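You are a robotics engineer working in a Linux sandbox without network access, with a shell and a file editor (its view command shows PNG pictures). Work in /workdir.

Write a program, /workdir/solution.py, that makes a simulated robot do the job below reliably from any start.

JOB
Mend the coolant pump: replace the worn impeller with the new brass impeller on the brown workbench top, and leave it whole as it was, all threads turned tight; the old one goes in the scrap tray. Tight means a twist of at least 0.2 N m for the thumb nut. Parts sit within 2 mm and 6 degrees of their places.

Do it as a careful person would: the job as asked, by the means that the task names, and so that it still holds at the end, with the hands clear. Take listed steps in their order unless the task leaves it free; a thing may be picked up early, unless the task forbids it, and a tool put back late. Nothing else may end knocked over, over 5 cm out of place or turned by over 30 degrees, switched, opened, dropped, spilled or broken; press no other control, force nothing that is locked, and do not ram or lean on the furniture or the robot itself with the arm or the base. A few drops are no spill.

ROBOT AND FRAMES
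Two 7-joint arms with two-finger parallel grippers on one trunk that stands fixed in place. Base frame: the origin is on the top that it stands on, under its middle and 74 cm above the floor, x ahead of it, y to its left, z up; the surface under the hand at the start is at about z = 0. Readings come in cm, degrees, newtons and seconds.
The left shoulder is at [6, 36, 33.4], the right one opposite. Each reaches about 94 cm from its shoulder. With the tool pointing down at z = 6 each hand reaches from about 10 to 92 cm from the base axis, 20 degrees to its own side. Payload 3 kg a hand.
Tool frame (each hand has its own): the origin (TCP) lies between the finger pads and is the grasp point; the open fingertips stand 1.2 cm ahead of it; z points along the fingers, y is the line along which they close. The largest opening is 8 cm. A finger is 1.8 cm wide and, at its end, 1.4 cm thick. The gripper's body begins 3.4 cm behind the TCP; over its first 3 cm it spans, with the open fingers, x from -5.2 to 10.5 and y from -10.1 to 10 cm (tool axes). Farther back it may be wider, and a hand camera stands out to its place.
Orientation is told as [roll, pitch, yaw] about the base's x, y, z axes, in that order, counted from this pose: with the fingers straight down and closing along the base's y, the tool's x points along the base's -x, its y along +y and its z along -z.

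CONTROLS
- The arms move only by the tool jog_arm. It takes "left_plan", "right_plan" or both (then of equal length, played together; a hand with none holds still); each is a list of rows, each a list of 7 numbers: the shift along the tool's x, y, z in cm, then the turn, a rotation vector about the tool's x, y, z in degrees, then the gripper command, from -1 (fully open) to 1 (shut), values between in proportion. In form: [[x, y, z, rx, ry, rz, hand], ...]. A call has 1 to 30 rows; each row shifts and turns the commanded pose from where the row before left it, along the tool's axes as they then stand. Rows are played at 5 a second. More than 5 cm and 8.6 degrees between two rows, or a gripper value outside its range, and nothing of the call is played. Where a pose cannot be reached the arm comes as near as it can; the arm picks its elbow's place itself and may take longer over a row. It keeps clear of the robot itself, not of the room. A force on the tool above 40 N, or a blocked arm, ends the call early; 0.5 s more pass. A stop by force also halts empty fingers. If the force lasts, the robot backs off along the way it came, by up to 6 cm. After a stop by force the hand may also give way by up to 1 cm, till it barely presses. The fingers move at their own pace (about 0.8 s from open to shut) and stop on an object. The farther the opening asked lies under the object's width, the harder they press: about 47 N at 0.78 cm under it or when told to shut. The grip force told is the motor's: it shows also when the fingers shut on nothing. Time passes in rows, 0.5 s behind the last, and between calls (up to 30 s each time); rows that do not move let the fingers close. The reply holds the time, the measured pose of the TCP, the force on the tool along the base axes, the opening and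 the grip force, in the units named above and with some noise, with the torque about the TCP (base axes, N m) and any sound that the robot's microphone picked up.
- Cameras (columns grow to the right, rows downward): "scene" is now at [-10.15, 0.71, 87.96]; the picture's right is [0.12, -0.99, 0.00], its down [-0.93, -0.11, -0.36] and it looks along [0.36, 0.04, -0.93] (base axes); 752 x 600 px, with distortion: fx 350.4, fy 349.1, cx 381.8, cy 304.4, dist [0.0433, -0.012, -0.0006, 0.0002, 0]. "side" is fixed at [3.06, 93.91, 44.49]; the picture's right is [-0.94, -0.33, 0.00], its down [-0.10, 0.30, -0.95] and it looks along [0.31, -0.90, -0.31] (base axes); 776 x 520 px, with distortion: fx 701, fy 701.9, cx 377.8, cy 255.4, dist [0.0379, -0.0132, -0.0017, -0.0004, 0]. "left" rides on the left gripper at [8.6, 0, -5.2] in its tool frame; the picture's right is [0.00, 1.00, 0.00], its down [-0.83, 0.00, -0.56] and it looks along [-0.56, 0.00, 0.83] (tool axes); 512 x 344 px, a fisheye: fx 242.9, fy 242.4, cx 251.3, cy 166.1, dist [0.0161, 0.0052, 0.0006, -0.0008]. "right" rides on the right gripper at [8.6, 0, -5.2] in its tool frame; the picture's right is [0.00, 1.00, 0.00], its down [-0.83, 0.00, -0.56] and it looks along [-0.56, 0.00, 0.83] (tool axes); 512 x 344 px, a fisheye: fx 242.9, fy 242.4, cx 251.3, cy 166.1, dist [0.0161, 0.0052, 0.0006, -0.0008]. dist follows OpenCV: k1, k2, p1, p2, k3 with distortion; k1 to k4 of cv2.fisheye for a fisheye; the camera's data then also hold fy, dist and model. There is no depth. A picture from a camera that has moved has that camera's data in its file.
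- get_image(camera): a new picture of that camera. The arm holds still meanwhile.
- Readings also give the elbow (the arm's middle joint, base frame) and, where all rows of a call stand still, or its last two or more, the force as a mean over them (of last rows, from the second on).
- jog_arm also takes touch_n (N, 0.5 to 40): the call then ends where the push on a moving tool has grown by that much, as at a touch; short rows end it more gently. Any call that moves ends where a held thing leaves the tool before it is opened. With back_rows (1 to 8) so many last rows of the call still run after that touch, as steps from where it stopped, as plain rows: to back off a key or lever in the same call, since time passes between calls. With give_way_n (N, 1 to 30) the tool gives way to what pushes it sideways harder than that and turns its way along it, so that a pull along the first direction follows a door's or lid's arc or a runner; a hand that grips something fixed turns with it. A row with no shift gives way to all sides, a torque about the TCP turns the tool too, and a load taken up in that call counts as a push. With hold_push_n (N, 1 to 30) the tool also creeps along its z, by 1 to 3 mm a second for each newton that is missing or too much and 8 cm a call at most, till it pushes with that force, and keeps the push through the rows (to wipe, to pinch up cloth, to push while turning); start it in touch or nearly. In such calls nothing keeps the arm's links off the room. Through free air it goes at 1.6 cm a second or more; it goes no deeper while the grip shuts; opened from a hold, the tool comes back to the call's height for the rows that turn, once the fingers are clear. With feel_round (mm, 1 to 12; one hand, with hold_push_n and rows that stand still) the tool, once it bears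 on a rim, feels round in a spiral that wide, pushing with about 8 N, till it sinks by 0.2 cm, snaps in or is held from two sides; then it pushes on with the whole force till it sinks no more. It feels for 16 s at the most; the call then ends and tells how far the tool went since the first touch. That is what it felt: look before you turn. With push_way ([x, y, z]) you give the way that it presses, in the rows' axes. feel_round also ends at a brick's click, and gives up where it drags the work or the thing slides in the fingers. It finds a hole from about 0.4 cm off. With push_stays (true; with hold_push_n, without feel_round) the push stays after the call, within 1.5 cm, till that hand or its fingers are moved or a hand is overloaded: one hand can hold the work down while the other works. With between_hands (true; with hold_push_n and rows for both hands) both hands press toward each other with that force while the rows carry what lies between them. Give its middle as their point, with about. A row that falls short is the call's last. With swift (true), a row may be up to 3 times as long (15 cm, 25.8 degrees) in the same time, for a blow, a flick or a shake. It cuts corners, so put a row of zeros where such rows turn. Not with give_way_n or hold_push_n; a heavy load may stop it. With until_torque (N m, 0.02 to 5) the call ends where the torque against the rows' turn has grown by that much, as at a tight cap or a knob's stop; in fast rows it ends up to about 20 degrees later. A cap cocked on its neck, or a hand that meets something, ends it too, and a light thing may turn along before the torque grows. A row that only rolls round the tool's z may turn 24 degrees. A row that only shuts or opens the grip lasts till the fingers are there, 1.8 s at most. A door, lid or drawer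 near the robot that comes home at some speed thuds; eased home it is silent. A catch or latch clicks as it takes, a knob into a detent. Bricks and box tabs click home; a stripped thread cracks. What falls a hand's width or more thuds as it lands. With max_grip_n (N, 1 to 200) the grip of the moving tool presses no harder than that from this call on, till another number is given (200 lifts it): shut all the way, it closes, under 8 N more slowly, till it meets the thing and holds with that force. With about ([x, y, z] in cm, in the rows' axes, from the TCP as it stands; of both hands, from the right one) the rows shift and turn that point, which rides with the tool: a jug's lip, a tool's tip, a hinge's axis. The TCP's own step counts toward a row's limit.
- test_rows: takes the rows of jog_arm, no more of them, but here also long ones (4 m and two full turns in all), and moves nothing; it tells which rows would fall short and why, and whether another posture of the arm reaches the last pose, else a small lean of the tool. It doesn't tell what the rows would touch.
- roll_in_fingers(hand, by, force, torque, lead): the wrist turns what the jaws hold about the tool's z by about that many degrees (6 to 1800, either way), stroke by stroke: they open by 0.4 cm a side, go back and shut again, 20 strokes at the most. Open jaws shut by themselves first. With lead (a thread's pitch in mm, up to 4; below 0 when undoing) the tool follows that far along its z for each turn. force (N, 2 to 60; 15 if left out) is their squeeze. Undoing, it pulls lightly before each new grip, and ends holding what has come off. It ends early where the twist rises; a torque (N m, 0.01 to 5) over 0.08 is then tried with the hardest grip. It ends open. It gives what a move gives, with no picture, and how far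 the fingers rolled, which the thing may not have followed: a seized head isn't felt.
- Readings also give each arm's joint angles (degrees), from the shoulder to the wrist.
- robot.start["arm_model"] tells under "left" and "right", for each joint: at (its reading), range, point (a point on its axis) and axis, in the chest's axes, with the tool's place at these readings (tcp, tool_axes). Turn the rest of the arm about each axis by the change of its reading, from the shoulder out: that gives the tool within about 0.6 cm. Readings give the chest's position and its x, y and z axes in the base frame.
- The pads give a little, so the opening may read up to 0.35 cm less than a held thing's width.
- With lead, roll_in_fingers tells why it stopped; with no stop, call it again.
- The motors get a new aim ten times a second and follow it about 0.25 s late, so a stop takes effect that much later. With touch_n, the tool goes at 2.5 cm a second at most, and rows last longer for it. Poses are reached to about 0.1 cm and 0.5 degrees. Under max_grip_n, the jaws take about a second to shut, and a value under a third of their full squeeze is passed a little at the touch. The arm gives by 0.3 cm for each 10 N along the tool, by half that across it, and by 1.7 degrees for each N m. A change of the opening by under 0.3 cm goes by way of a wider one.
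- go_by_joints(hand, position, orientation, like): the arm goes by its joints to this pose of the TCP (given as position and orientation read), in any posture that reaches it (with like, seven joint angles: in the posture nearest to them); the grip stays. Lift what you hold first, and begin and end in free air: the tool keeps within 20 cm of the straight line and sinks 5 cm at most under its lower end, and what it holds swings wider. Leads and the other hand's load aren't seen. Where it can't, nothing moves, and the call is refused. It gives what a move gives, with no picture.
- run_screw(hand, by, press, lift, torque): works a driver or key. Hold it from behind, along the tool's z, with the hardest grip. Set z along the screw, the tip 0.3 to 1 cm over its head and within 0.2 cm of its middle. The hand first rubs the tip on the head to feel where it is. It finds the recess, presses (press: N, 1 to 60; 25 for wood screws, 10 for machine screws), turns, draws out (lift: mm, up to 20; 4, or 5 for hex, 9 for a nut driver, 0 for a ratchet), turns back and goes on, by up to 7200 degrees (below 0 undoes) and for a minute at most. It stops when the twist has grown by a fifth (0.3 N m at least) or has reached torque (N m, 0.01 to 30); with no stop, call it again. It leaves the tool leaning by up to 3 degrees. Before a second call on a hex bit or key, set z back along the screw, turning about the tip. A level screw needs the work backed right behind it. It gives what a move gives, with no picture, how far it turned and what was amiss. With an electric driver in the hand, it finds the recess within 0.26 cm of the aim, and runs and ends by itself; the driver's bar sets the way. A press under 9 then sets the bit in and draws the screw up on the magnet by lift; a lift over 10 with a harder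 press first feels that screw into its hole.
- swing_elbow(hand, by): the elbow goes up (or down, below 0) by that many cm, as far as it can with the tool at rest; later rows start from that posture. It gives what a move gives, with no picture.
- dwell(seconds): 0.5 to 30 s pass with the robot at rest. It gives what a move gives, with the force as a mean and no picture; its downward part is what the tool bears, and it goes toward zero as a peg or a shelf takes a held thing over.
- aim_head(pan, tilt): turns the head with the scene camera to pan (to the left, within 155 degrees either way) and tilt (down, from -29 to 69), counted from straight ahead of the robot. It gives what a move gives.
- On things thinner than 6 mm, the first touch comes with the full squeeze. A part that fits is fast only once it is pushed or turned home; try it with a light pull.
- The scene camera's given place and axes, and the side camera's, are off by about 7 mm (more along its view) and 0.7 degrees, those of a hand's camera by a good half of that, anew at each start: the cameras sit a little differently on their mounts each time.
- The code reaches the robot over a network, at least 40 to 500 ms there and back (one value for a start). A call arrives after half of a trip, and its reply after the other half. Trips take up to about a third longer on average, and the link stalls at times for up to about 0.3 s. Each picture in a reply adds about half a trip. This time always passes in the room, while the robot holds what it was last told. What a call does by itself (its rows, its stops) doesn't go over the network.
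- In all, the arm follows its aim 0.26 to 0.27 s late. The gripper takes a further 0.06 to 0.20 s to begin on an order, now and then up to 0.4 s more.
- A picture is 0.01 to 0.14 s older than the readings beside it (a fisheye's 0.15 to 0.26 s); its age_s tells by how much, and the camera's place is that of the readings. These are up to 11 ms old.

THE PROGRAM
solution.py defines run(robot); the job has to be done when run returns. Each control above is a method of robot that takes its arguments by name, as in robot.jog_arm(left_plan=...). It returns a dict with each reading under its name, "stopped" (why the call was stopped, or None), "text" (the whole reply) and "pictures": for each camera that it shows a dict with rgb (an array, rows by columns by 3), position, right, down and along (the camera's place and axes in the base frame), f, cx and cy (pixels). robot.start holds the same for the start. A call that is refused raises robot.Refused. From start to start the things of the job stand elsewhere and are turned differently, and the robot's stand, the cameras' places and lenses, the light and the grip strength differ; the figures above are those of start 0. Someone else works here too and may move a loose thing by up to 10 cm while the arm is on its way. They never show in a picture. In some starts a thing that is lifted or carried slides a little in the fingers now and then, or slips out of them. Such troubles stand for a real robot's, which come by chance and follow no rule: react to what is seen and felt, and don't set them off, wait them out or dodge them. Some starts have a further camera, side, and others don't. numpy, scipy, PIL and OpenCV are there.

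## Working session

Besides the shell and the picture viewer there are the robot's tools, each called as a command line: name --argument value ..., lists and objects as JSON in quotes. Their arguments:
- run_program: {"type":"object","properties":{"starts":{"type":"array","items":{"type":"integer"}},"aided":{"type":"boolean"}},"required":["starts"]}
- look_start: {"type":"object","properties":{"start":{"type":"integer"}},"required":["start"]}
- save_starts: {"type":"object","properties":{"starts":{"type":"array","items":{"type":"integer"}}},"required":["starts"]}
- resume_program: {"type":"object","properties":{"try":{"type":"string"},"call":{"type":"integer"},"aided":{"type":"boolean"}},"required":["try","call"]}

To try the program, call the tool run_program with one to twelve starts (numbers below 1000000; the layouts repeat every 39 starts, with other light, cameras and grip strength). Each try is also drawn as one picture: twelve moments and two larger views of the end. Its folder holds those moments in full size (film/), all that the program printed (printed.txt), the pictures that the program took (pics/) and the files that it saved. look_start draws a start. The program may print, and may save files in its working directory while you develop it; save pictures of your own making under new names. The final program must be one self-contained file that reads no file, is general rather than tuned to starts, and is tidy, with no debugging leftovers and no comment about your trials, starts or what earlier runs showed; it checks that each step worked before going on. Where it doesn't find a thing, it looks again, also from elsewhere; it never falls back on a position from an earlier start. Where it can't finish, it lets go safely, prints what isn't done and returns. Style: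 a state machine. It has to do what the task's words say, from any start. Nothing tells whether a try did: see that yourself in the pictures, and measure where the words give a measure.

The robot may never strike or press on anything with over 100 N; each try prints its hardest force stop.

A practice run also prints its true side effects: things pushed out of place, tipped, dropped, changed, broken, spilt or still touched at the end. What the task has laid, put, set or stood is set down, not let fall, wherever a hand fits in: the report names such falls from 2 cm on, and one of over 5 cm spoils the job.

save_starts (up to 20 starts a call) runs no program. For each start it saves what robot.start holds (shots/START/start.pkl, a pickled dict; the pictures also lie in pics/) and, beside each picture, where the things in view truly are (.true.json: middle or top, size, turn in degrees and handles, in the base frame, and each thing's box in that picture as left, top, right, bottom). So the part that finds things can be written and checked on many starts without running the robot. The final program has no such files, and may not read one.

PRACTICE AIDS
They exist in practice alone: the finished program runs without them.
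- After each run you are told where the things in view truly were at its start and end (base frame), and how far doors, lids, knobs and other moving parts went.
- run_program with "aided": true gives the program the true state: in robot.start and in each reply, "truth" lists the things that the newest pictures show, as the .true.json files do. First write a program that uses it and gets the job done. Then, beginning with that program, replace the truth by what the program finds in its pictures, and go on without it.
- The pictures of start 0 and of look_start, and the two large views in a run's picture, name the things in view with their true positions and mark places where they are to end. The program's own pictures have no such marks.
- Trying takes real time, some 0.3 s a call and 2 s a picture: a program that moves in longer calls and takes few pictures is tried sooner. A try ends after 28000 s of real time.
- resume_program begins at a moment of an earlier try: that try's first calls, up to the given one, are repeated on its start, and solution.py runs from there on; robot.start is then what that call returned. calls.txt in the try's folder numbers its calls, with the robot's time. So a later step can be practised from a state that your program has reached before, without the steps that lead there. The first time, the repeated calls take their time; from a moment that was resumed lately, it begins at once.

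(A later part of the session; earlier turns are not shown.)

```bash
cd /workdir; sed -n 150,530p src/a_vision.py
```

```text
    ahead, aside, radii = np.array(discs, float).T
    xy, yaw = np.asarray(xy)[..., None, :], np.asarray(yaw)[..., None]
    return xy + ahead[:, None] * heading(yaw) + aside[:, None] * heading(yaw + 90), radii


class Grid:
    """Square cells on a level plane; rows run along x, columns along y."""

    def __init__(self, centre, half, cell):
        steps = np.arange(-round(half / cell), round(half / cell) + 1) * cell
        self.cell = cell
        self.xy = np.asarray(centre, float) + np.stack(np.meshgrid(steps, steps, indexing='ij'), -1)

    def index(self, xy):
        index = np.rint((np.asarray(xy) - self.xy[0, 0]) / self.cell).astype(int).clip(0, len(self.xy) - 1)
        return index[..., 0], index[..., 1]

    def read(self, layer, xy):
        return layer[self.index(xy)]

    def best(self, score):
        index = np.unravel_index(np.argmax(score), score.shape)
        return self.xy[index], float(score[index])

    def within(self, xy, reach):
        return length(self.xy - xy) <= reach

    def paint(self, discs, xy, yaw):
        middles, radii = placed(discs, xy, yaw)
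        return (length(self.xy[:, :, None] - middles) <= radii).any(-1)

    def distances(self, mask):
        return cv2.distanceTransform((~mask).astype(np.uint8), cv2.DIST_L2, 5) * self.cell

    def gap(self, mask, discs, xy, yaw=0.0):
        """The least distance from the discs to the mask."""
        middles, radii = placed(discs, xy, yaw)
        return (self.read(self.distances(mask), middles) - radii).min(-1)

    def offsets(self, reach):
        return Grid((0, 0), reach, self.cell).xy

    @staticmethod
    def match(layer, kernel):
        if kernel.ndim == 3:
            return sum(Grid.match(layer[..., k], kernel[..., k]) for k in range(kernel.shape[2]))
        return cv2.filter2D(layer.astype(np.float32), -1, kernel.astype(np.float32), borderType=cv2.BORDER_CONSTANT)

    def share(self, mask, inner, outer):
        """For each cell, how much of the ring round it is in the mask."""
        distance = length(self.offsets(outer))
        ring = (distance >= inner) & (distance <= outer)
        return self.match(mask, ring / ring.sum())


# Seeing

def tint(blue, light):
    """How much bluer a colour is than the bench in a shadow that deep."""
    return blue - 0.7 * np.clip(light, -0.6, 0.1)


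COLOURS = {
    'bench': lambda red, blue, light: (abs(red) < 0.13) & (abs(tint(blue, light)) < 0.2) & (abs(light + 0.25) < 0.7),
    'brass': lambda red, blue, light: (abs(red) < 0.35) & ((tint(blue, light) < -0.3) | (blue < 0.1) & (light > 0.45)),
    'teal': lambda red, blue, light: (red < -0.42) & (blue > 0.15),
    'red': lambda red, blue, light: (red > 0.28) & (blue > -0.15),
    'steel': lambda red, blue, light: (red > -0.5) & (red < -0.08) & (blue > 0.17),
    'shiny': lambda red, blue, light: COLOURS['steel'](red, blue, light) | (abs(red) < 0.3) & (blue > -0.3) & (light < 0.2),
    'rusty': lambda red, blue, light: (abs(red) < 0.3) & (blue < 0.12) & (light < 0.1),
}


def grain(patch, cell, faint=0.4):
    """For each cell, a vector at twice the angle of the way across its edge; it is up to 1 long where that is clear."""
    dx, dy = np.gradient(cv2.GaussianBlur(patch, (0, 0), 0.8), cell, axis=(0, 1))
    xx, xy, yy = (dx * dx).sum(-1), (dx * dy).sum(-1), (dy * dy).sum(-1)
    return np.stack([xx - yy, 2 * xy], -1) / (xx + yy + faint)[..., None]


class View:
    """A picture and its camera. Colours are logarithms, counted from the bench top's brown."""

    def __init__(self, picture, mount=(0,) * 6):
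        self.picture = picture
        self.remount(mount)
        log = np.log(cv2.GaussianBlur(picture['rgb'].astype(np.float32), (0, 0), 0.6) + 6)
        self.colour = np.stack([log[..., 0] - log[..., 1], log[..., 2] - log[..., 1], log[..., 1]], -1)
        seen = self.colour if picture['model'] == 'fisheye' else self.sample(Grid((25, 0), 30, 0.5).xy, 0)
        brown = seen[(seen[..., 0] > 0.1) & (seen[..., 0] < 0.5) & (seen[..., 1] < -0.18) & (seen[..., 1] > -0.75)]
        self.colour -= np.median(brown, 0) if len(brown) > 500 else np.float32([0.23, -0.36, 4.5])

    def remount(self, mount):
        """Correct the camera's given place by a shift and a rotation vector in its own axes."""
        axes = np.array([self.picture[name] for name in ('right', 'down', 'along')], float).T
        self.origin = np.array(self.picture['position']) + axes @ mount[:3]
        self.axes = axes @ Rotation.from_rotvec(mount[3:]).as_matrix()

    def project(self, xy, z):
        x, y, depth = np.moveaxis((at_height(xy, z) - self.origin) @ self.axes, -1, 0)
        k = self.picture['dist']
        if self.picture['model'] == 'fisheye':
            across = np.hypot(x, y) + 1e-9
            angle = np.arctan2(across, depth)
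            scale = angle * np.polyval([*k[::-1], 1], angle ** 2) / across
            u, v = x * scale, y * scale
        else:
            x, y = (np.clip(side / np.maximum(depth, 1e-3), -1.6, 1.6) for side in (x, y))
            square = x * x + y * y
            scale = np.polyval([k[4], k[1], k[0], 1], square)
            u = x * scale + 2 * k[2] * x * y + k[3] * (square + 2 * x * x)
            v = y * scale + 2 * k[3] * x * y + k[2] * (square + 2 * y * y)
        return np.stack([self.picture['f'] * u + self.picture['cx'], self.picture['fy'] * v + self.picture['cy']], -1)

    def covers(self, xy, z, border=0.01):
        """Whether points lie inside the picture."""
        return (abs(self.project(xy, z) / self.colour.shape[1::-1] - 0.5) < 0.5 - border).all(-1)

    def sample(self, xy, z):
        """The colours seen at a table of points; black outside the picture."""
        pixels = self.project(xy, z).astype(np.float32)
        return cv2.remap(self.colour, pixels, None, cv2.INTER_LINEAR, borderValue=(-0.2, 0.0, -2.7))

    def shows(self, name, xy, z):
        return COLOURS[name](*np.moveaxis(self.sample(xy, z), -1, 0))

    def share(self, grid, name, inner, outer, z):
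        return grid.share(self.shows(name, grid.xy, z), inner, outer)

    def circles(self, grid, radius, z):
        """For each cell, how well an edge runs round it at this radius and height (up to 1)."""
        offsets = grid.offsets(radius + 3 * grid.cell)
        ring = np.exp(-0.5 * ((length(offsets) - radius) / grid.cell) ** 2)
        waves = heading(2 * bearing(offsets)) * ring[..., None] / ring.sum()
        return grid.match(grain(self.sample(grid.xy, z), grid.cell), waves)

    def edges(self, xy, z, ways, reach):
        """From each point, how far along its way the strongest edge lies, and how clear that is (up to 1)."""
        steps = np.linspace(-reach, reach, 33)
        lines = self.sample(xy[:, None] + steps[:, None] * ways[:, None], np.reshape(z, (-1, 1)))
        edge = cv2.GaussianBlur(length(np.gradient(lines, steps, axis=1)), (7, 1), 0)
        offset = steps[np.argmax(edge, 1)]
        return offset, np.minimum(edge.max(1) / 2.0, 1) * (abs(offset) < reach) * self.covers(xy, z)

    def fit_circle(self, xy, radius, z):
        """The middle of a level circle near xy."""
        ways = heading(np.arange(0, 360, 5))
        model = np.c_[ways, np.ones(len(ways))]
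        for reach in (0.2, 0.14, 0.12):
            offset, clear = self.edges(xy + radius * ways, z, ways, reach)
            weight = clear
            for scale in (0.12, 0.08, 0.05, 0.04, 0.04):
                shift = np.linalg.solve((model.T * weight) @ model + np.diag([1, 1, 3]), (model.T * weight) @ offset)
                weight = clear / (1 + ((offset - model @ shift) / scale) ** 2) ** 2
            xy = xy + shift[:2]
        return xy


def enough(share, needed):
    return np.minimum(share / needed, 1)


def likeness(view, grid, kind, foot):
    """For each cell, how much it looks like the middle of such a part (up to 1)."""
    colour, inner, outer, z = kind.face
    edges = np.min([view.circles(grid, radius, foot + height) for radius, height in kind.rings], 0)
    return edges * enough(view.share(grid, colour, inner, outer, foot + z), 0.4)


def locate(view, kind, near, reach, foot=0.0, taken=()):
    """The middle of an upright part within reach of near, but not at a taken place; None if there is none."""
    grid = Grid(near, reach + kind.radius + 0.5, 0.08)
    score = likeness(view, grid, kind, foot) * grid.within(near, reach)
    for place in taken:
        score[grid.within(place, 2.0)] = 0
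    xy, match = grid.best(score)
    if match < (0.5 if kind is NUT else 0.35):
        return None
    return np.mean([view.fit_circle(xy, radius, foot + z) for radius, z in kind.rings], 0)


def bore_yaw(view, xy, foot):
    """The direction of a flat of an impeller's six-sided bore."""
    angles = np.arange(0, 360, 3)
    rings = xy + np.linspace(0.42, 0.72, 7)[:, None, None] * heading(angles)
    light = np.exp(view.sample(rings, foot + IMPELLER.height)[..., 2]).mean(0)
    return bearing(light @ heading(6 * angles)) / 6


def lug_line(view, xy, foot):
    """The middle between the cover's two lugs, and the direction of the line through them."""
    angles = np.arange(0, 180, 1.0)
    spokes = xy + np.r_[np.linspace(-6, -4.4, 9), np.linspace(4.4, 6, 9)][:, None, None] * heading(angles)
    yaw = bearing(view.shows('teal', spokes, foot + 1.3).mean(0) ** 2 @ heading(2 * angles)) / 2
    first, second = (view.fit_circle(xy + side * STUD * heading(yaw), 0.9, foot + 1.3) for side in (-1, 1))
    return (first + second) / 2, bearing(second - first)


def nut_pair(view, near):
    """The middle between the pump's two nuts and the direction of the line through them, or None."""
    grid = Grid(near, 13, 0.1)
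    nuts = likeness(view, grid, NUT, NUT_SEAT)
    middles = Grid(near, 6, 0.1)
    pairs = [(*middles.best(np.minimum(*(grid.read(nuts, middles.xy + side * STUD * heading(yaw)) for side in (-1, 1)))),
              yaw) for yaw in range(180)]
    xy, match, yaw = max(pairs, key=lambda pair: pair[1])
    return (xy, yaw) if match > 0.3 else None


def pump_outline(xy, yaw, eye):
    """Points on the edges of the pump's plate and nuts as seen from eye: places, heights and outward ways."""
    sides = np.repeat(heading(np.arange(0, 360, 90)), 14, 0)
    along = np.tile(np.linspace(-0.9, 0.9, 14), 4)[:, None] * sides[:, ::-1]
    ring = heading(np.arange(0, 360, 15))
    nuts = [[side * STUD, 0] + NUT.rings[0][0] * ring for side in (-1, 1)]
    turn = heading(np.array([yaw, yaw + 90]))
    points, ways = xy + np.vstack([(sides + along) * PLATE, *nuts]) @ turn, np.vstack([sides, ring, ring]) @ turn
    heights = np.where(((eye[:2] - points) * ways).sum(-1) > 0, 0.0, PLATE_TOP)
    heights[len(sides):] = NUT_SEAT + NUT.height
    return points, heights, ways


def adjust(views, xy, yaw):
    """Fit the pump's place and the hand camera's mount to views of it; also the share of its edges that agree."""
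    def outlines(guess):
        for view in views:
            view.remount(guess[3:])
            yield view, *pump_outline(guess[:2], guess[2], np.array(view.picture['position']))

    def misfits(guess):
        pixels = [((view.project(points, z) - seen) * across).sum(-1) * clear
                  for (view, points, z, _), (seen, across, clear) in zip(outlines(guess), found)]
        return np.r_[np.concatenate(pixels) / (2 * reach), guess[3:6] / 0.3, guess[6:] / 0.005]

    guess = np.r_[xy, yaw, np.zeros(6)]
    for reach in (1.2, 0.8, 0.5, 0.3, 0.2):
        found = []
        for view, points, z, ways in outlines(guess):
            offset, clear = view.edges(points, z, ways, reach)
            points = points + offset[:, None] * ways
            seen = view.project(points, z)
            along = view.project(points + 0.01 * ways[:, ::-1] * [1, -1], z) - seen
            found.append((seen, heading(bearing(along) + 90), clear))
        guess = least_squares(misfits, guess, loss='cauchy', x_scale=[0.1, 0.1, 1] + [0.1] * 3 + [0.005] * 3).x
    clear = np.concatenate([clear for *_, clear in found]) > 0.3
    return guess[:2], guess[2], guess[3:], np.mean(clear & (abs(misfits(guess)[:-6]) < 2.5))


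def spot_pump(view, grid):
    """Teal on a dark plate, with brass on top and bare bench round it."""
    plate = grid.share(view.shows('steel', grid.xy, 0.6) | view.shows('teal', grid.xy, 0.6), 4, 7)
    xy, match = grid.best(plate * enough(view.share(grid, 'teal', 0, 4, 4), 0.5)
                          * enough(view.share(grid, 'bench', 12, 14, 0), 0.6)
                          * enough(view.share(grid, 'brass', 4, 6.5, 9), 0.03))
    return xy if match > 0.5 else None


def spot_tray(view, grid):
    """The middle of the scrap tray and the direction of its length, or None. It may be partly hidden."""
    red = view.shows('red', grid.xy, 0.0) & view.shows('red', grid.xy, TRAY_RIM)
    bare = view.shows('bench', grid.xy, 0.0) | view.shows('bench', grid.xy, TRAY_RIM)
    offsets, fits = grid.offsets(length(TRAY) + 2), []
    for yaw in range(0, 180, 5):
        inside = in_box(offsets, yaw, TRAY)
        around = in_box(offsets, yaw, TRAY, 1.5) & ~inside
        score = grid.match(1.0 * red - 2.0 * bare, inside) - grid.match(2.0 * red - 0.1 * bare, around)
        fits.append((*grid.best(score / inside.sum()), yaw))
    xy, match, yaw = max(fits, key=lambda fit: fit[1])
    return (xy, yaw) if match > 0.2 else None


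def spot_parts(view, grid, kind, allowed):
    """The likeliest places of a loose part: small patches on the bench, first those of its colour."""
    score = (1 - view.share(grid, 'bench', 0, kind.radius, 0.7)) * allowed
    score *= enough(view.share(grid, 'bench', kind.radius + 1, kind.radius + 2.5, 0), 0.7) ** 2
    score *= 0.4 + 0.6 * enough(view.share(grid, kind.face[0], 0, kind.radius, 0.7), 0.5)
    places = []
    while len(places) < 3 and score.max() > 0.2:
        places.append(grid.best(score)[0])
        score[grid.within(places[-1], 5)] = 0
    return places


# Seeing a part that has fallen

AXES = np.array([at_height(np.sin(np.radians(tilt)) * heading(way), np.cos(np.radians(tilt))) for tilt in range(0, 181, 10)
                 for way in np.linspace(0, 360, max(1, round(36 * np.sin(np.radians(tilt)))), endpoint=False)])


@cache
def contour(kind, aspect):
    """The edges that a part shows to an eye that many degrees off its axis, towards x: points, ways along, weights."""
    ring, edges = heading(np.arange(0, 360, 6)), {}
    for inner, outer, bottom, top in kind.tubes:
        for radius, z in ((inner, bottom), (inner, top), (outer, bottom), (outer, top)):
            edges[radius, z] = np.c_[at_height(radius * ring, z), at_height(ring[:, ::-1] * [-1, 1], 0),
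                                     np.full(len(ring), radius ** 0.5 / len(ring))]
        edges[outer] = [(0, side * outer, z, 0, 0, 1, (top - bottom) / outer ** 0.5 / (20 * np.pi))
                        for side in (-1, 1) for z in np.linspace(bottom, top, 10)]
    points, ways, weights = np.split(np.vstack(list(edges.values())), [3, 6], 1)
    rays = points[:, None] + np.arange(0.3, 6, 0.05)[:, None] * heading(90 - aspect) @ np.eye(3)[::2]
    radius, z, rim = length(rays[..., :2]), rays[..., 2], 0.1 * (1 - ways[:, 2:])
    hidden = np.any([(radius > inner - rim) & (radius < outer + rim) & (z > bottom) & (z < top)
                     for inner, outer, bottom, top in kind.tubes], (0, 2))
    return points[~hidden] - [0, 0, kind.height / 2], ways[~hidden], weights[~hidden, 0] / kind.radius ** 0.5


def pose_scores(view, kind, near, middles, slack):
    """For each of the AXES and each of some middles round near, how well such a part fits a view."""
    cell = kind.radius / 16
    grid, stamp = Grid((0, 0), 2.5 * kind.radius, cell), Grid((0, 0), 1.3 * kind.radius, cell)
    axes, distance = frame(view.origin - near), length(view.origin - near)

    def flat(offsets):
        local = offsets @ axes.T
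        return local[..., :2] / (1 - local[..., 2:] / distance)

    plane = near + grid.xy @ axes[:2]
    field = cv2.GaussianBlur(grain(view.sample(plane[..., :2], plane[..., 2]), cell, 1.5 / kind.radius ** 2), (0, 0), 0.4)
    colour = enough(grid.share(view.shows(kind.face[0], plane[..., :2], plane[..., 2]), 0, 0.85 * kind.radius), 0.35)
    cells, blur = grid.index(flat(middles - near)), np.ones((2 * round(slack / cell) + 1,) * 2)
    for axis in AXES:
        points, ways, weights = contour(kind, 5 * round(np.degrees(np.arccos(np.clip(axis @ axes[2], -1, 1))) / 5))
        aside = unit(np.cross(axis, axes[2]))
        turn = np.array([np.cross(aside, axis), aside, axis])
        ways = ways @ turn @ axes[:2].T
        weights = weights * length(ways)
        kernel = np.zeros(stamp.xy.shape)
        np.add.at(kernel, stamp.index(flat(points @ turn)), -heading(2 * bearing(ways)) * weights[:, None])
        yield cv2.dilate(grid.match(field, kernel) - 0.3 * weights.sum() - 0.8 * (1 - colour), blur)[cells]


def fit_pose(views, kind, near, vacant, floors, slack):
    """The middle and axis of a part that lies any way up within its radius of near, and how well that fits.

    It is taken to lie where vacant allows, most likely flat on one of the floors. The views may be off by slack.
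    """
    steps = np.linspace(-kind.radius, kind.radius, 33)
    middles = near + np.stack(np.meshgrid(steps, steps, steps[abs(steps) < 2]), -1).reshape(-1, 3)
    middles = middles[vacant(middles)]
    if not len(middles):
        return near, AXES[0], -1.0
    poses = []
    for axis, *fits in zip(AXES, *(pose_scores(view, kind, near, middles, slack) for view in views)):
        afloat = abs(middles[:, 2] - kind.depth(axis[2]) - np.array(floors)[:, None]).min(0)
        score = np.mean(fits, 0) - 0.4 * np.clip(afloat - 0.1, 0, 0.5) + 0.06 * (abs(axis[2]) > 0.999)
        poses.append((middles[score.argmax()], axis, float(score.max())))
    return max(poses, key=lambda pose: pose[2])


def spot_strays(views, kind, near, vacant, count):
    """The likeliest places of a fallen part, where the views agree on its colour and its round edges."""
    def signs(view, z):
        colour = view.shows(kind.face[0], grid.xy, z)
        edges = view.circles(grid, kind.radius, z) + 0.5 * view.circles(grid, kind.tubes[-1][0] or kind.tubes[-1][1], z)
        patch = grid.share(colour & ~view.shows('bench', grid.xy, z), 0, 0.8 * kind.radius)
        return edges * enough(grid.share(colour, 0, kind.radius), 0.3) + 0.6 * patch

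    def agreed(z):
        seen = np.array([view.covers(grid.xy, z, 0.03) for view in views])
        return (seen * [signs(view, z) for view in views]).sum(0) / np.maximum(seen.sum(0), 1.6)

    grid = Grid(near, 30, 0.2)
    heights = np.r_[np.arange(0.3, 3, 0.6), np.arange(3.5, 12, 1.0)]
    scores = np.array([agreed(z) for z in heights])
    points = np.array([at_height(grid.xy, z) for z in np.maximum(heights, kind.height / 2 + 0.3)])
    scores *= vacant(points)
    places = []
    while len(places) < count and scores.max() > 0.3:
        places.append(points[np.unravel_index(np.argmax(scores), scores.shape)])
        scores[length(points - places[-1]) < max(2.5, 1.3 * kind.radius)] = 0
    return places


def lug_way(views, middle, axis):
    """The direction of the line through the lugs of a cover that lies any way up."""
    ways = heading(np.arange(0, 360, 3)) @ frame(axis)[:2]
    spokes = middle - 0.2 * axis + np.linspace(3.3, 6, 10)[:, None, None] * ways
    teal = np.mean([view.shows('teal', spokes[..., :2], spokes[..., 2]) for view in views], (0, 1)).reshape(2, -1)
    return ways[np.argmax(gaussian_filter1d(teal.prod(0) ** 2, 2, mode='wrap'))]
```

```bash
cd /workdir/dev; cat t32.py; PYTHONPATH=.:$PYTHONPATH python t32.py 2>&1 | tail -70; cat ed.py; cat ../src/z_dev.py
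```

```text
import re,glob,numpy as np
for f in sorted(glob.glob('/workdir/runs/0[23]*/log.txt')):
    L=open(f).read().split('\n')
    if any(l.startswith('DROP') for l in L): continue
    st=''; 
    for i,l in enumerate(L):
        if l.startswith('=='): st=l; k=i
        if 'has left the fingers' in l:
            mv=[m for m in L[k:i] if ' jog_' in m]; mv=[m for m in mv if 'STOP' in m or 'gap 0.0' in m][:1]
            if not mv: continue
            pos=eval(re.search(r'\[.*?\]',mv[0]).group()); row=re.search(r'row (\d+)',mv[0]); n=re.search(r'jog_(\d+)',mv[0]).group(1)
            nxt=[m for m in L[i:i+400] if m.startswith('SIGHT') and 'true (' in m and float(m.split()[2])>0.7][:1]
            tr=re.search(r'true \((\[.*?\]), (\d+)',nxt[0]) if nxt else None
            print(f[14:-8].ljust(12),re.sub(' call.*','',st[3:]).ljust(24),pos,row and row.group(1),'/',n,tr and (tr.group(1),tr.group(2),round(float(np.linalg.norm(np.array(eval(tr.group(1))[:2])-pos[:2])),1)))
033_start13  LIFT_OFF chamber         [22.37, -19.96, 8.43] 8 / 8 ('[18.0, -5.1, 1.3]', '0', 15.5)
033_start13  RETRIEVE chamber         [22.49, -20.1, 13.56] None / 11 ('[18.0, -5.1, 1.3]', '0', 15.7)
033_start15  PARK impeller            [17.98, -15.09, 13.44] None / 14 ('[17.3, -19.7, 0.9]', '180', 4.7)
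033_start17  PARK cover               [29.8, -3.0, 13.51] 9 / 11 ('[30.1, 3.0, 1.3]', '0', 6.0)
033_start17  FIT cover                [29.88, 3.1, 12.97] 7 / 28 ('[33.4, 0.0, 1.3]', '0', 4.7)
033_start2   PARK cover               [37.12, -7.94, 5.08] 19 / 22 ('[37.2, -8.0, 1.3]', '0', 0.1)
033_start2   FIT chamber              [30.45, -3.47, 13.65] 11 / 15 ('[34.9, 0.8, 1.3]', '0', 6.2)
033_start2   FIT cover                [27.66, -9.79, 13.61] 20 / 27 ('[20.5, 8.0, 1.3]', '0', 19.2)
033_start29  PARK worn impeller       [22.61, -24.96, 8.48] 2 / 21 ('[22.5, -25.0, 3.1]', '0', 0.1)
033_start29  FIT cover                [27.4, -12.18, 13.5] 10 / 15 ('[29.8, -8.1, 1.3]', '0', 4.7)
033_start36  FIT impeller             [23.1, 2.87, 13.29] 8 / 16 ('[23.1, 2.9, 0.9]', '0', 0.0)
033_start36  FIT cover                [22.93, -5.9, 13.52] 9 / 16 ('[23.2, -5.2, 1.3]', '0', 0.8)
033_start38  FIT chamber              [9.98, -17.7, 13.17] 7 / 16 ('[9.9, -17.9, 1.3]', '0', 0.2)
033_start38  FIT cover                [27.2, -23.92, 13.53] 19 / 27 ('[15.1, 3.6, 1.3]', '0', 30.1)
033_start9   LIFT_OFF cover           [29.89, -19.61, 11.42] 6 / 6 ('[30.0, -19.5, 7.9]', '0', 0.2)
034_start53  PARK chamber             [29.45, -6.1, 13.35] 10 / 18 ('[27.5, -14.9, 5.7]', '0', 9.0)
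034_start53  FIT thumb nut            [27.49, -18.75, 13.4] 14 / 15 ('[32.1, -3.0, 0.8]', '0', 16.4)
035_start59  PARK chamber             [24.91, -12.19, 13.57] 9 / 16 ('[27.5, -15.0, 3.5]', '0', 3.8)
035_start59  FIT cover                [33.12, 0.22, 13.31] 7 / 27 ('[32.7, 0.2, 1.3]', '0', 0.4)
035_start65  PARK thumb nut           [27.43, -20.38, 11.83] 1 / 10 ('[27.5, -20.2, 9.3]', '0', 0.2)
035_start65  PARK cover               [29.83, 0.07, 2.75] 22 / 22 ('[14.9, -16.1, 2.1]', '17', 22.0)
035_start65  FIT chamber              [39.96, -5.15, 13.24] 8 / 15 ('[39.6, -4.8, 1.3]', '0', 0.5)
035_start65  FIT cover                [37.8, 11.89, 13.52] 8 / 19 ('[38.1, 12.6, 1.3]', '0', 0.8)
035_start65  FIT cover                [38.2, 12.56, 13.22] 7 / 19 ('[37.8, 12.2, 1.3]', '0', 0.5)
035_start66  PARK thumb nut           [11.16, -10.99, 13.71] 8 / 8 ('[9.2, -10.2, 0.8]', '180', 2.1)
035_start67  FIT impeller             [16.48, -4.75, 13.13] 7 / 14 ('[16.8, -4.8, 0.9]', '0', 0.3)
035_start67  FIT impeller             [36.26, -3.47, 13.27] 11 / 18 ('[38.4, 1.7, 0.9]', '0', 5.6)
038_start15  PARK thumb nut           [21.91, -15.31, 13.55] 12 / 30 ('[2.0, 5.6, 1.1]', '45', 28.9)
038_start17  PARK cover               [29.72, -4.38, 13.66] 8 / 11 ('[30.1, 3.1, 1.3]', '0', 7.5)
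038_start29  PARK thumb nut           [12.79, -16.03, 13.51] 30 / 30 ('[13.3, -16.2, 0.8]', '0', 0.5)
038_start29  FIT cover                [25.95, -9.95, 13.25] 7 / 16 ('[25.9, -10.0, 1.3]', '0', 0.1)
038_start36  PARK thumb nut           [39.6, -18.87, 13.56] 10 / 11 None
038_start38  FIT thumb nut            [21.11, -8.2, 13.48] 10 / 14 ('[33.7, -23.1, 8.8]', '0', 19.5)
038_start53  PARK cover               [34.91, -0.01, 13.5] 13 / 13 ('[29.8, 18.0, 1.3]', '0', 18.7)
038_start59  FIT thumb nut            [18.08, -12.25, 13.35] 9 / 14 ('[16.0, -7.3, 0.8]', '0', 5.4)
038_start9   FIT impeller             [9.24, -8.17, 13.53] 8 / 30 ('[8.8, -8.3, 0.9]', '0', 0.5)
J='/workdir/src/d_job.py'; A='/workdir/src/c_arm.py'; V='/workdir/src/a_vision.py'; B='/workdir/src/b_bench.py'; Z='/workdir/src/z_dev.py'
def sub(f,a,b,n=1):
    s=open(f).read(); assert s.count(a)>=1,(f,a); s=s.replace(a,b) if n==0 else s.replace(a,b,n); open(f,'w').write(s)
def between(f,a,b,new):
    s=open(f).read(); i=s.index(a); j=s.index(b,i); open(f,'w').write(s[:i]+new+s[j:])
from d_job import *
#---


# ---- development hook
import pickle, os, time, copy
RESUME = None
T0 = time.time()
np.set_printoptions(precision=2, suppress=True, linewidth=200)
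LOG = open('log.txt', 'w', buffering=1)
def log(*a): print(*a, file=LOG)
_print = print
def print(*a, **k):
    if 'file' in k: return _print(*a, **k)
    _print(*a); _print('PRINT', *a, file=LOG)

class Spy:
    def __init__(s, robot): s.__dict__.update(r=robot, n=0, truth=[], t=0, start=robot.start, Refused=robot.Refused, pics=0)
    def __getattr__(s, name):
        def call(**kw):
            if time.time() - T0 > 2700 or s.n > 2500: raise SystemExit('watchdog')
            out = getattr(s.r, name)(**kw); s.n += 1
            s.t = out.get('t', s.t)
            if out.get('truth') and name == 'get_image': s.truth = out['truth']
            side = 'left' if 'left_plan' in kw else 'right' if 'right_plan' in kw else kw.get('hand')
            if name == 'get_image':
                p = dict(out['pictures'][kw['camera']]); p['rgb'] = cv2.imencode('.png', p['rgb'])[1]
                pickle.dump(dict(pic=p, truth=out.get('truth'), mount=JOB.arm.mount if kw['camera'] != 'scene' else np.zeros(6), state=STATE, part=JOB.part and JOB.part.kind.name), open(f'v{s.n:04d}.pkl', 'wb'))
                log(f'  {s.n} image {kw["camera"]}')
            elif name == 'aim_head': pass
            elif name == 'test_rows': log(f'  {s.n} test {len(kw[side+"_plan"])}', str(out.get(f'{side} hand would fall short'))[:150])
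            elif side:
                g = lambda k: out.get(f'{side}_{k}')
                extra = [l for l in out['text'].split('\n') if l and not l.startswith(('left_', 'right_', 'left joints', 'right joints', 'chest', 'head', 't:', 'stopped'))]
                log(f'  {s.n} t{s.t} {name[:4]}{len(kw.get(side+"_plan", []))}', ' '.join(f'{k[:5]}={v}' for k, v in kw.items() if k in ('touch_n', 'until_torque', 'hold_push_n', 'max_grip_n', 'feel_round')),
                    g('position'), g('orientation'), 'F', g('mean force') or g('ft_force'), 'Tz', g('wrist_torque')[2], 'gap', g('finger_gap'), g('finger_force'), 'el', [round(v) for v in g('elbow')], 'J', [round(v) for v in g('joint angles')[:3]], 'STOP ' + out['stopped'][:40] if out['stopped'] else '', ' '.join(extra)[:260])
            return out
        return call

NAMES = {'thumb nut': 'thumb nut', 'cover': 'suction cover', 'chamber': 'stage chamber', 'impeller': 'brass impeller', 'worn impeller': 'worn impeller'}
def true_of(kind, xy):
    L = [t for t in SPY.truth or [] if t['name'] == NAMES[kind.name] and 'centre' in t]
    return min(L, key=lambda t: length(np.array(t['centre'][:2]) - xy)) if L else None

_look_for = Job.look_for
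def look_for(s, part, near, z, *a, **k):
    ok = _look_for(s, part, near, z, *a, **k); t = true_of(part.kind, part.xy if ok else near)
    if t: log('SEEN', SPY.n, part.kind.name, z, ok, 'err', part.xy - t['centre'][:2] if ok else None, 'yaw', round(wrap(part.yaw - t['yaw'] - (s.stack[0].seat[3] - s.pump_yaw if part.kind is IMPELLER else 0), part.kind.period), 1), 'true', t['centre'], t['tilt'])
    else: log('SEEN', SPY.n, part.kind.name, z, ok, part.xy)
    return ok
Job.look_for = look_for
_adjust = adjust
def adjust(sightings, xy, yaw):
    out = _adjust(sightings, xy, yaw); t = true_of(COVER, xy)
    log('ADJUST', len(sightings), out[0], round(out[1], 2), out[2][:3], np.degrees(out[2][3:]), round(out[3], 2), t and t['centre']); return out

def run(robot):
    global JOB, SPY, STATE
    SPY = Spy(robot); state = State.SURVEY
    if RESUME and robot.start['t'] > 0:
        ds = [pickle.load(open(f'/workdir/runs/{r}.pkl', 'rb')) for r in RESUME.split(',')]
        def away(d):
            job = U(io.BytesIO(zlib.decompress(d['job']))).load()
            return length(np.array(job.arm.reply['left_position']) - robot.start['left_position']) + abs(job.arm.reply['t'] - robot.start['t']) / 100
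        d = min(ds, key=away); JOB = thaw(d); state = State[d['state']]; SPY.n = d['n']
    else: JOB = Job(SPY)
    while state is not State.DONE:
        STATE = state.name
        if time.time() - T0 > 2700: raise SystemExit('watchdog')
        if state is State.CHOOSE or state is State.MAP: pickle.dump(freeze(JOB, state), open(f's{SPY.n:04d}.pkl', 'wb'))
        if state is not State.CHOOSE: log('==', state.name, JOB.part and JOB.part.kind.name, 'call', SPY.n, 't', SPY.t, 'cpu', round(time.process_time()))
        state = JOB.step(state)

import io
class P(pickle.Pickler):
    def persistent_id(s, o):
        if o is SPY: return 'spy'
        if isinstance(o, Kind): return ('kind', o.name)
        if isinstance(o, Enum): return ('enum', type(o).__name__, o.name)
        if isinstance(o, type) and o.__name__ in ('Job', 'Arm', 'Part', 'Bench', 'Grid', 'View'): return ('class', o.__name__)
    def reducer_override(s, o):
        if type(o).__name__ in ('Job', 'Arm', 'Part', 'Bench', 'Grid', 'View'):
            d = dict(o.__dict__)
            if 'reply' in d: d['reply'] = {k: v for k, v in d['reply'].items() if k != 'pictures'}
            import copyreg; return copyreg._reconstructor, (type(o), object, None), d
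        return NotImplemented
class U(pickle.Unpickler):
    def persistent_load(s, i):
        if i == 'spy': return SPY
        if i[0] == 'kind': return {k.name: k for k in (NUT, COVER, CHAMBER, IMPELLER, WORN)}[i[1]]
        if i[0] == 'enum': return globals()[i[1]][i[2]]
        return globals()[i[1]]
import zlib
def freeze(job, state):
    b = io.BytesIO(); P(b).dump(job); return dict(job=zlib.compress(b.getvalue(), 1), state=state.name, n=SPY.n)
def thaw(d):
    job = U(io.BytesIO(zlib.decompress(d['job']))).load()
    for k, v in Job(SPY).__dict__.items(): job.__dict__.setdefault(k, v)
    for a in (job.arm, job.other):
        for k, v in Arm(SPY, a.side).__dict__.items(): a.__dict__.setdefault(k, v)
        a.reply = SPY.start
    return job


MODE = None
RNG = np.random.default_rng(int(abs(time.time() * 1000) + os.getpid()) % 2 ** 32)
deg = lambda a: round(float(np.degrees(np.arccos(np.clip(a[2], -1, 1)))))

_sighting = Job.sighting
def sighting(s, views, near):
    sc, lie = _sighting(s, views, near); t = true_of(s.part.kind, lie[0, :2])
    log('SIGHT', SPY.n, round(sc, 2), lie[0], deg(lie[1]), 'lug', round(bearing(lie[2])), 'true', t and (t['centre'], t['tilt'], t['yaw'], 'err', round(length(lie[0] - t['centre']), 2)))
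    return sc, lie
Job.sighting = sighting
_take = Job.take
def take(s, lie):
    _take(s, lie)
    if STATE in ('RETRIEVE', 'HAND_OVER'): log('TAKE', s.arm.side, s.arm.pose, s.part.hold[0], s.part.hold[1], s.arm.reading('finger_gap'))
Job.take = take

if MODE and MODE.startswith('drop'):
    DROPPED = set()
    _park, _fit = Job.park, Job.fit
    def let_fall(s, goal):
        arm, part = s.arm, s.part
        way = next(arm.routes(goal)); rows = arm.rows(arm.pose, way, 4); k = int(RNG.uniform(0.1, 0.75) * len(rows))
        if MODE == 'dropflip':
            arm.move(*way[:-1], way[-1] + [0, 0, 8, 0, 0, 0]); arm.travel(upright(arm.pose[:2], 21, arm.azimuth(arm.pose[:2])))
            turn = [[0, 0, 0, 0, -RNG.uniform(60, 105) / 16, 0, 1.0]] * 16
            if arm.first_short(turn) == 16:
                arm.jog(turn); arm.holding = False; arm.grip = -1.0; arm.jog([arm.row()] * 4); arm.jog([[0, 0, 0, 0, -r[4], 0, -1] for r in turn])
            else: arm.holding = False; arm.grip = -1.0; arm.jog([arm.row()] * 4)
        else:
            rows = rows[:k] + [r[:6] + [arm.grip_for(part.kind.width + 1.5)] for r in rows[k:k + 6]]
            arm.holding = False; arm.jog(rows)
        arm.grip = 1.0; arm.jog([arm.row()])
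        log('DROP', part.kind.name, k, len(rows), arm.pose[:2] - s.pump)
        s.troubles[:] = []
        raise Lost('injected')
    def park(s):
        part = s.part
        if id(part) not in DROPPED:
            DROPPED.add(id(part))
            if RNG.random() < 0.7:
                if part.spot is None: s.plan_spots()
                goal = part.resting(part.spot[0], 0.0, part.spot[1])
                if any(s.arm.routes(goal)): let_fall(s, goal)
        return _park(s)
    Job.park = park
    _scrap = Job.scrap
    def scrap(s):
        if id(s.part) not in DROPPED:
            DROPPED.add(id(s.part))
            goal = next((g for g in s.tray_poses()[:6] if any(s.arm.routes(g))), None)
            if goal is not None: let_fall(s, goal)
        return _scrap(s)
    Job.scrap = scrap
    _choose = Job.choose
    def choose(s):
        state = _choose(s)
        if MODE != 'dropall' and state is State.PICK and s.part is s.new: log('END OF DROPS'); return State.DONE
        return state
    Job.choose = choose
```

```bash
cd /workdir/runs; grep -E "^(==|SIGHT|PRINT|TAKE|ADJUST)" 038_start36/log.txt | cut -c1-170 | head -120
```

```text
== SURVEY None call 0 t 0 cpu 0
== MEASURE None call 7 t 10.3 cpu 0
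ADJUST 4 [ 22.48 -19.96] -90.0 [-0.07  0.17 -0.26] [-0.12  0.1   0.09] 0.75 [22.5, -20.0, 7.9]
== MAP None call 24 t 30.6 cpu 1
== UNSCREW thumb nut call 38 t 49.7 cpu 1
== PARK thumb nut call 64 t 128.1 cpu 1
PRINT park: the part has left the fingers
== SEARCH thumb nut call 67 t 131.8 cpu 1
SIGHT 80 0.23 [33.25 -7.95  1.37] 90 lug 50 true ([22.5, -25.2, 8.7], 0, -90.0, 'err', np.float64(21.61))
SIGHT 80 0.25 [ 53.91 -47.     1.37] 140 lug -180 true ([55.1, -48.2, 1.4], 90, 112.0, 'err', np.float64(1.69))
SIGHT 80 0.04 [ 21.26 -26.92   6.92] 70 lug 0 true ([22.5, -25.2, 8.7], 0, -90.0, 'err', np.float64(2.77))
SIGHT 80 -0.37 [ 17.59 -27.99   0.93] 20 lug 0 true ([22.5, -25.2, 8.7], 0, -90.0, 'err', np.float64(9.6))
SIGHT 80 0.18 [ 28.01 -19.41   3.42] 80 lug 34 true ([22.5, -25.2, 8.7], 0, -90.0, 'err', np.float64(9.58))
SIGHT 103 0.18 [ 54.72 -48.68   1.  ] 50 lug 0 true ([55.1, -48.2, 1.4], 90, 112.0, 'err', np.float64(0.73))
SIGHT 103 0.28 [ 59.9  -77.28   2.17] 130 lug -180 true ([55.1, -48.2, 1.4], 90, 112.0, 'err', np.float64(29.48))
SIGHT 103 -0.28 [ 69.31 -37.19   3.  ] 50 lug 0 true ([55.1, -48.2, 1.4], 90, 112.0, 'err', np.float64(18.05))
SIGHT 103 0.53 [ 60.24 -77.98   1.5 ] 130 lug -180 true ([55.1, -48.2, 1.4], 90, 112.0, 'err', np.float64(30.22))
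SIGHT 103 -0.1 [ 70.17 -37.26   1.08] 50 lug 0 true ([55.1, -48.2, 1.4], 90, 112.0, 'err', np.float64(18.62))
SIGHT 115 0.22 [ 59.07 -77.56   1.33] 80 lug 1 true ([55.1, -48.2, 1.4], 90, 112.0, 'err', np.float64(29.63))
PRINT search: the thumb nut is not to be seen
== SEARCH thumb nut call 127 t 236.9 cpu 27
PRINT search: stopped in row 3 (right hand): the force on the tool passed its limit at 40 N (the readings are from after the stop); the commanded pose is now the measured
== SEARCH thumb nut call 131 t 239.4 cpu 27
SIGHT 150 0.26 [32.01 -8.87  1.54] 110 lug 180 true ([22.5, -25.2, 8.7], 0, -90.0, 'err', np.float64(20.21))
SIGHT 150 0.47 [ 55.42 -48.65   1.02] 50 lug 0 true ([55.1, -48.2, 1.4], 90, 112.0, 'err', np.float64(0.68))
SIGHT 150 0.47 [ 55.44 -48.33   1.45] 130 lug 180 true ([55.1, -48.2, 1.4], 90, 112.0, 'err', np.float64(0.37))
SIGHT 150 0.22 [32.16 -7.13  2.26] 140 lug 180 true ([22.5, -25.2, 8.7], 0, -90.0, 'err', np.float64(21.47))
SIGHT 150 0.34 [ 53.46 -46.42   4.17] 30 lug 0 true ([55.1, -48.2, 1.4], 90, 112.0, 'err', np.float64(3.68))
SIGHT 169 0.22 [ 55.02 -48.5    1.12] 160 lug 180 true ([55.1, -48.2, 1.4], 90, 112.0, 'err', np.float64(0.42))
SIGHT 181 0.23 [ 54.93 -48.15   0.85] 180 lug 180 true ([55.1, -48.2, 1.4], 90, 112.0, 'err', np.float64(0.58))
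SIGHT 204 0.16 [32.17 -5.62  1.37] 90 lug 180 true ([22.5, -25.2, 8.7], 0, -90.0, 'err', np.float64(23.04))
SIGHT 204 0.19 [ 21.77 -27.26   6.59] 0 lug 0 true ([22.5, -25.2, 8.7], 0, -90.0, 'err', np.float64(3.04))
SIGHT 204 0.03 [ 22.88 -23.06  10.75] 0 lug 0 true ([22.5, -25.2, 8.7], 0, -90.0, 'err', np.float64(2.99))
SIGHT 204 0.19 [ 28.25 -18.86   3.25] 60 lug 0 true ([22.5, -25.2, 8.7], 0, -90.0, 'err', np.float64(10.15))
SIGHT 204 0.15 [33.38 -7.58  1.18] 70 lug 0 true ([22.5, -25.2, 8.7], 0, -90.0, 'err', np.float64(22.03))
SIGHT 216 0.31 [ 55.4  -48.38   1.18] 60 lug 0 true ([55.1, -48.2, 1.4], 90, 112.0, 'err', np.float64(0.41))
SIGHT 216 0.18 [ 54.97 -47.99   1.37] 60 lug 0 true ([55.1, -48.2, 1.4], 90, 112.0, 'err', np.float64(0.25))
SIGHT 216 0.44 [32.73 -7.6   1.93] 150 lug 180 true ([22.5, -25.2, 8.7], 0, -90.0, 'err', np.float64(21.46))
SIGHT 216 0.14 [ 28.   -19.9    3.42] 90 lug 0 true ([22.5, -25.2, 8.7], 0, -90.0, 'err', np.float64(9.29))
SIGHT 216 0.68 [32.8  -9.4   4.08] 150 lug 180 true ([22.5, -25.2, 8.7], 0, -90.0, 'err', np.float64(19.42))
SIGHT 228 -0.28 [31.55 -8.07  3.  ] 60 lug 0 true ([22.5, -25.2, 8.7], 0, -90.0, 'err', np.float64(20.2))
SIGHT 240 0.13 [33.9  -8.34  1.19] 70 lug 0 true ([22.5, -25.2, 8.7], 0, -90.0, 'err', np.float64(21.69))
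SIGHT 253 0.23 [33.32 -5.8   1.37] 100 lug 180 true ([22.5, -25.2, 8.7], 0, -90.0, 'err', np.float64(23.39))
SIGHT 253 0.21 [ 21.24 -26.91   6.92] 0 lug 0 true ([22.5, -25.2, 8.7], 0, -90.0, 'err', np.float64(2.78))
SIGHT 253 0.12 [ 23.28 -23.16  10.59] 0 lug 0 true ([22.5, -25.2, 8.7], 0, -90.0, 'err', np.float64(2.88))
SIGHT 253 0.14 [ 18.97 -28.97   4.08] 0 lug 0 true ([22.5, -25.2, 8.7], 0, -90.0, 'err', np.float64(6.93))
SIGHT 253 -0.17 [ 16.95 -30.93   1.  ] 40 lug 0 true ([22.5, -25.2, 8.7], 0, -90.0, 'err', np.float64(11.09))
SIGHT 265 0.46 [ 20.32 -25.75   8.83] 40 lug 0 true ([22.5, -25.2, 8.7], 0, -90.0, 'err', np.float64(2.25))
SIGHT 265 0.41 [ 55.45 -48.25   1.33] 140 lug 180 true ([55.1, -48.2, 1.4], 90, 112.0, 'err', np.float64(0.36))
SIGHT 265 0.28 [ 24.57 -24.46  10.59] 0 lug 0 true ([22.5, -25.2, 8.7], 0, -90.0, 'err', np.float64(2.89))
SIGHT 265 0.14 [ 55.22 -47.48   2.17] 140 lug 180 true ([55.1, -48.2, 1.4], 90, 112.0, 'err', np.float64(1.06))
SIGHT 265 0.38 [ 20.21 -25.61   6.83] 0 lug 0 true ([22.5, -25.2, 8.7], 0, -90.0, 'err', np.float64(2.98))
SIGHT 280 -0.42 [ 20.4  -24.67   9.16] 60 lug 0 true ([22.5, -25.2, 8.7], 0, -90.0, 'err', np.float64(2.21))
SIGHT 303 0.19 [ 55.12 -48.41   0.83] 180 lug 180 true ([55.1, -48.2, 1.4], 90, 112.0, 'err', np.float64(0.6))
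SIGHT 324 -0.48 [ 20.38 -24.78   8.16] 60 lug 0 true ([22.5, -25.2, 8.7], 0, -90.0, 'err', np.float64(2.23))
SIGHT 340 0.34 [31.42 -5.68  1.43] 120 lug -180 true ([22.5, -25.2, 8.7], 0, -90.0, 'err', np.float64(22.66))
SIGHT 340 0.51 [ 27.65 -18.16   3.33] 50 lug 0 true ([22.5, -25.2, 8.7], 0, -90.0, 'err', np.float64(10.24))
SIGHT 340 0.23 [31.45 -4.76  2.17] 70 lug 0 true ([22.5, -25.2, 8.7], 0, -90.0, 'err', np.float64(23.25))
SIGHT 340 0.35 [ 22.17 -27.28   7.75] 80 lug 0 true ([22.5, -25.2, 8.7], 0, -90.0, 'err', np.float64(2.31))
SIGHT 340 0.09 [ 22.8  -23.01  10.34] 0 lug 0 true ([22.5, -25.2, 8.7], 0, -90.0, 'err', np.float64(2.75))
SIGHT 352 -0.03 [ 28.4  -19.41   3.42] 80 lug 39 true ([22.5, -25.2, 8.7], 0, -90.0, 'err', np.float64(9.81))
SIGHT 365 -0.54 [ 22.17 -27.28   9.08] 70 lug 0 true ([22.5, -25.2, 8.7], 0, -90.0, 'err', np.float64(2.14))
SIGHT 452 0.51 [ 20.53 -23.93  10.59] 0 lug 0 true ([22.5, -25.2, 8.7], 0, -90.0, 'err', np.float64(3.01))
SIGHT 452 0.7 [ 24.53 -26.61   6.5 ] 0 lug 0 true ([22.5, -25.2, 8.7], 0, -90.0, 'err', np.float64(3.31))
SIGHT 452 0.69 [ 24.77 -26.66   6.33] 0 lug 0 true ([22.5, -25.2, 8.7], 0, -90.0, 'err', np.float64(3.59))
SIGHT 452 0.52 [ 28.04 -28.88   3.  ] 0 lug 0 true ([22.5, -25.2, 8.7], 0, -90.0, 'err', np.float64(8.76))
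SIGHT 452 0.37 [ 30.1  -30.18   0.85] 0 lug 0 true ([22.5, -25.2, 8.7], 0, -90.0, 'err', np.float64(12.01))
SIGHT 466 -0.54 [ 23.45 -25.86   5.17] 70 lug 57 true ([22.5, -25.2, 8.7], 0, -90.0, 'err', np.float64(3.71))
SIGHT 478 -0.43 [ 23.44 -25.83   5.17] 70 lug 57 true ([22.5, -25.2, 8.7], 0, -90.0, 'err', np.float64(3.71))
SIGHT 490 -0.97 [ 29.03 -27.97   1.92] 80 lug 0 true ([22.5, -25.2, 8.7], 0, -90.0, 'err', np.float64(9.81))
PRINT search: the thumb nut is not to be seen
== SEARCH thumb nut call 490 t 754.5 cpu 134
SIGHT 502 0.39 [ 20.54 -26.04   6.33] 0 lug 0 true ([22.5, -25.2, 8.7], 0, -90.0, 'err', np.float64(3.19))
SIGHT 502 0.11 [33.37 -8.04  1.37] 90 lug 50 true ([22.5, -25.2, 8.7], 0, -90.0, 'err', np.float64(21.6))
SIGHT 502 0.18 [ 24.39 -24.19  11.  ] 0 lug 0 true ([22.5, -25.2, 8.7], 0, -90.0, 'err', np.float64(3.14))
SIGHT 502 0.25 [ 20.09 -26.38   5.75] 0 lug 0 true ([22.5, -25.2, 8.7], 0, -90.0, 'err', np.float64(3.99))
SIGHT 502 -0.06 [ 18.97 -28.62   3.28] 50 lug 0 true ([22.5, -25.2, 8.7], 0, -90.0, 'err', np.float64(7.32))
SIGHT 519 -0.48 [ 20.37 -24.71   6.25] 110 lug 129 true ([22.5, -25.2, 8.7], 0, -90.0, 'err', np.float64(3.28))
SIGHT 544 0.23 [ 55.14 -48.31   0.77] 180 lug 180 true ([55.1, -48.2, 1.4], 90, 112.0, 'err', np.float64(0.64))
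SIGHT 544 0.15 [ 59.9  -77.26   2.17] 50 lug 0 true ([55.1, -48.2, 1.4], 90, 112.0, 'err', np.float64(29.47))
SIGHT 544 -0.02 [ 54.95 -48.46   2.17] 180 lug 180 true ([55.1, -48.2, 1.4], 90, 112.0, 'err', np.float64(0.83))
SIGHT 544 -0.29 [ 69.31 -37.19   2.75] 50 lug 0 true ([55.1, -48.2, 1.4], 90, 112.0, 'err', np.float64(18.03))
SIGHT 544 0.54 [ 60.3  -77.78   1.5 ] 130 lug -180 true ([55.1, -48.2, 1.4], 90, 112.0, 'err', np.float64(30.03))
SIGHT 556 0.25 [ 59.22 -77.61   1.33] 80 lug 1 true ([55.1, -48.2, 1.4], 90, 112.0, 'err', np.float64(29.7))
PRINT search: the thumb nut is not to be seen
== SEARCH thumb nut call 568 t 890.3 cpu 162
PRINT search: stopped in row 3 (right hand): the force on the tool passed its limit at 40 N (the readings are from after the stop); the commanded pose is now the measured
== SEARCH thumb nut call 572 t 892.5 cpu 162
== GIVE_UP thumb nut call 572 t 892.5 cpu 162
PRINT Not done: the thumb nut is not on the pump; the worn impeller is not in the scrap tray; the thumb nuts are not known to be tight.
```

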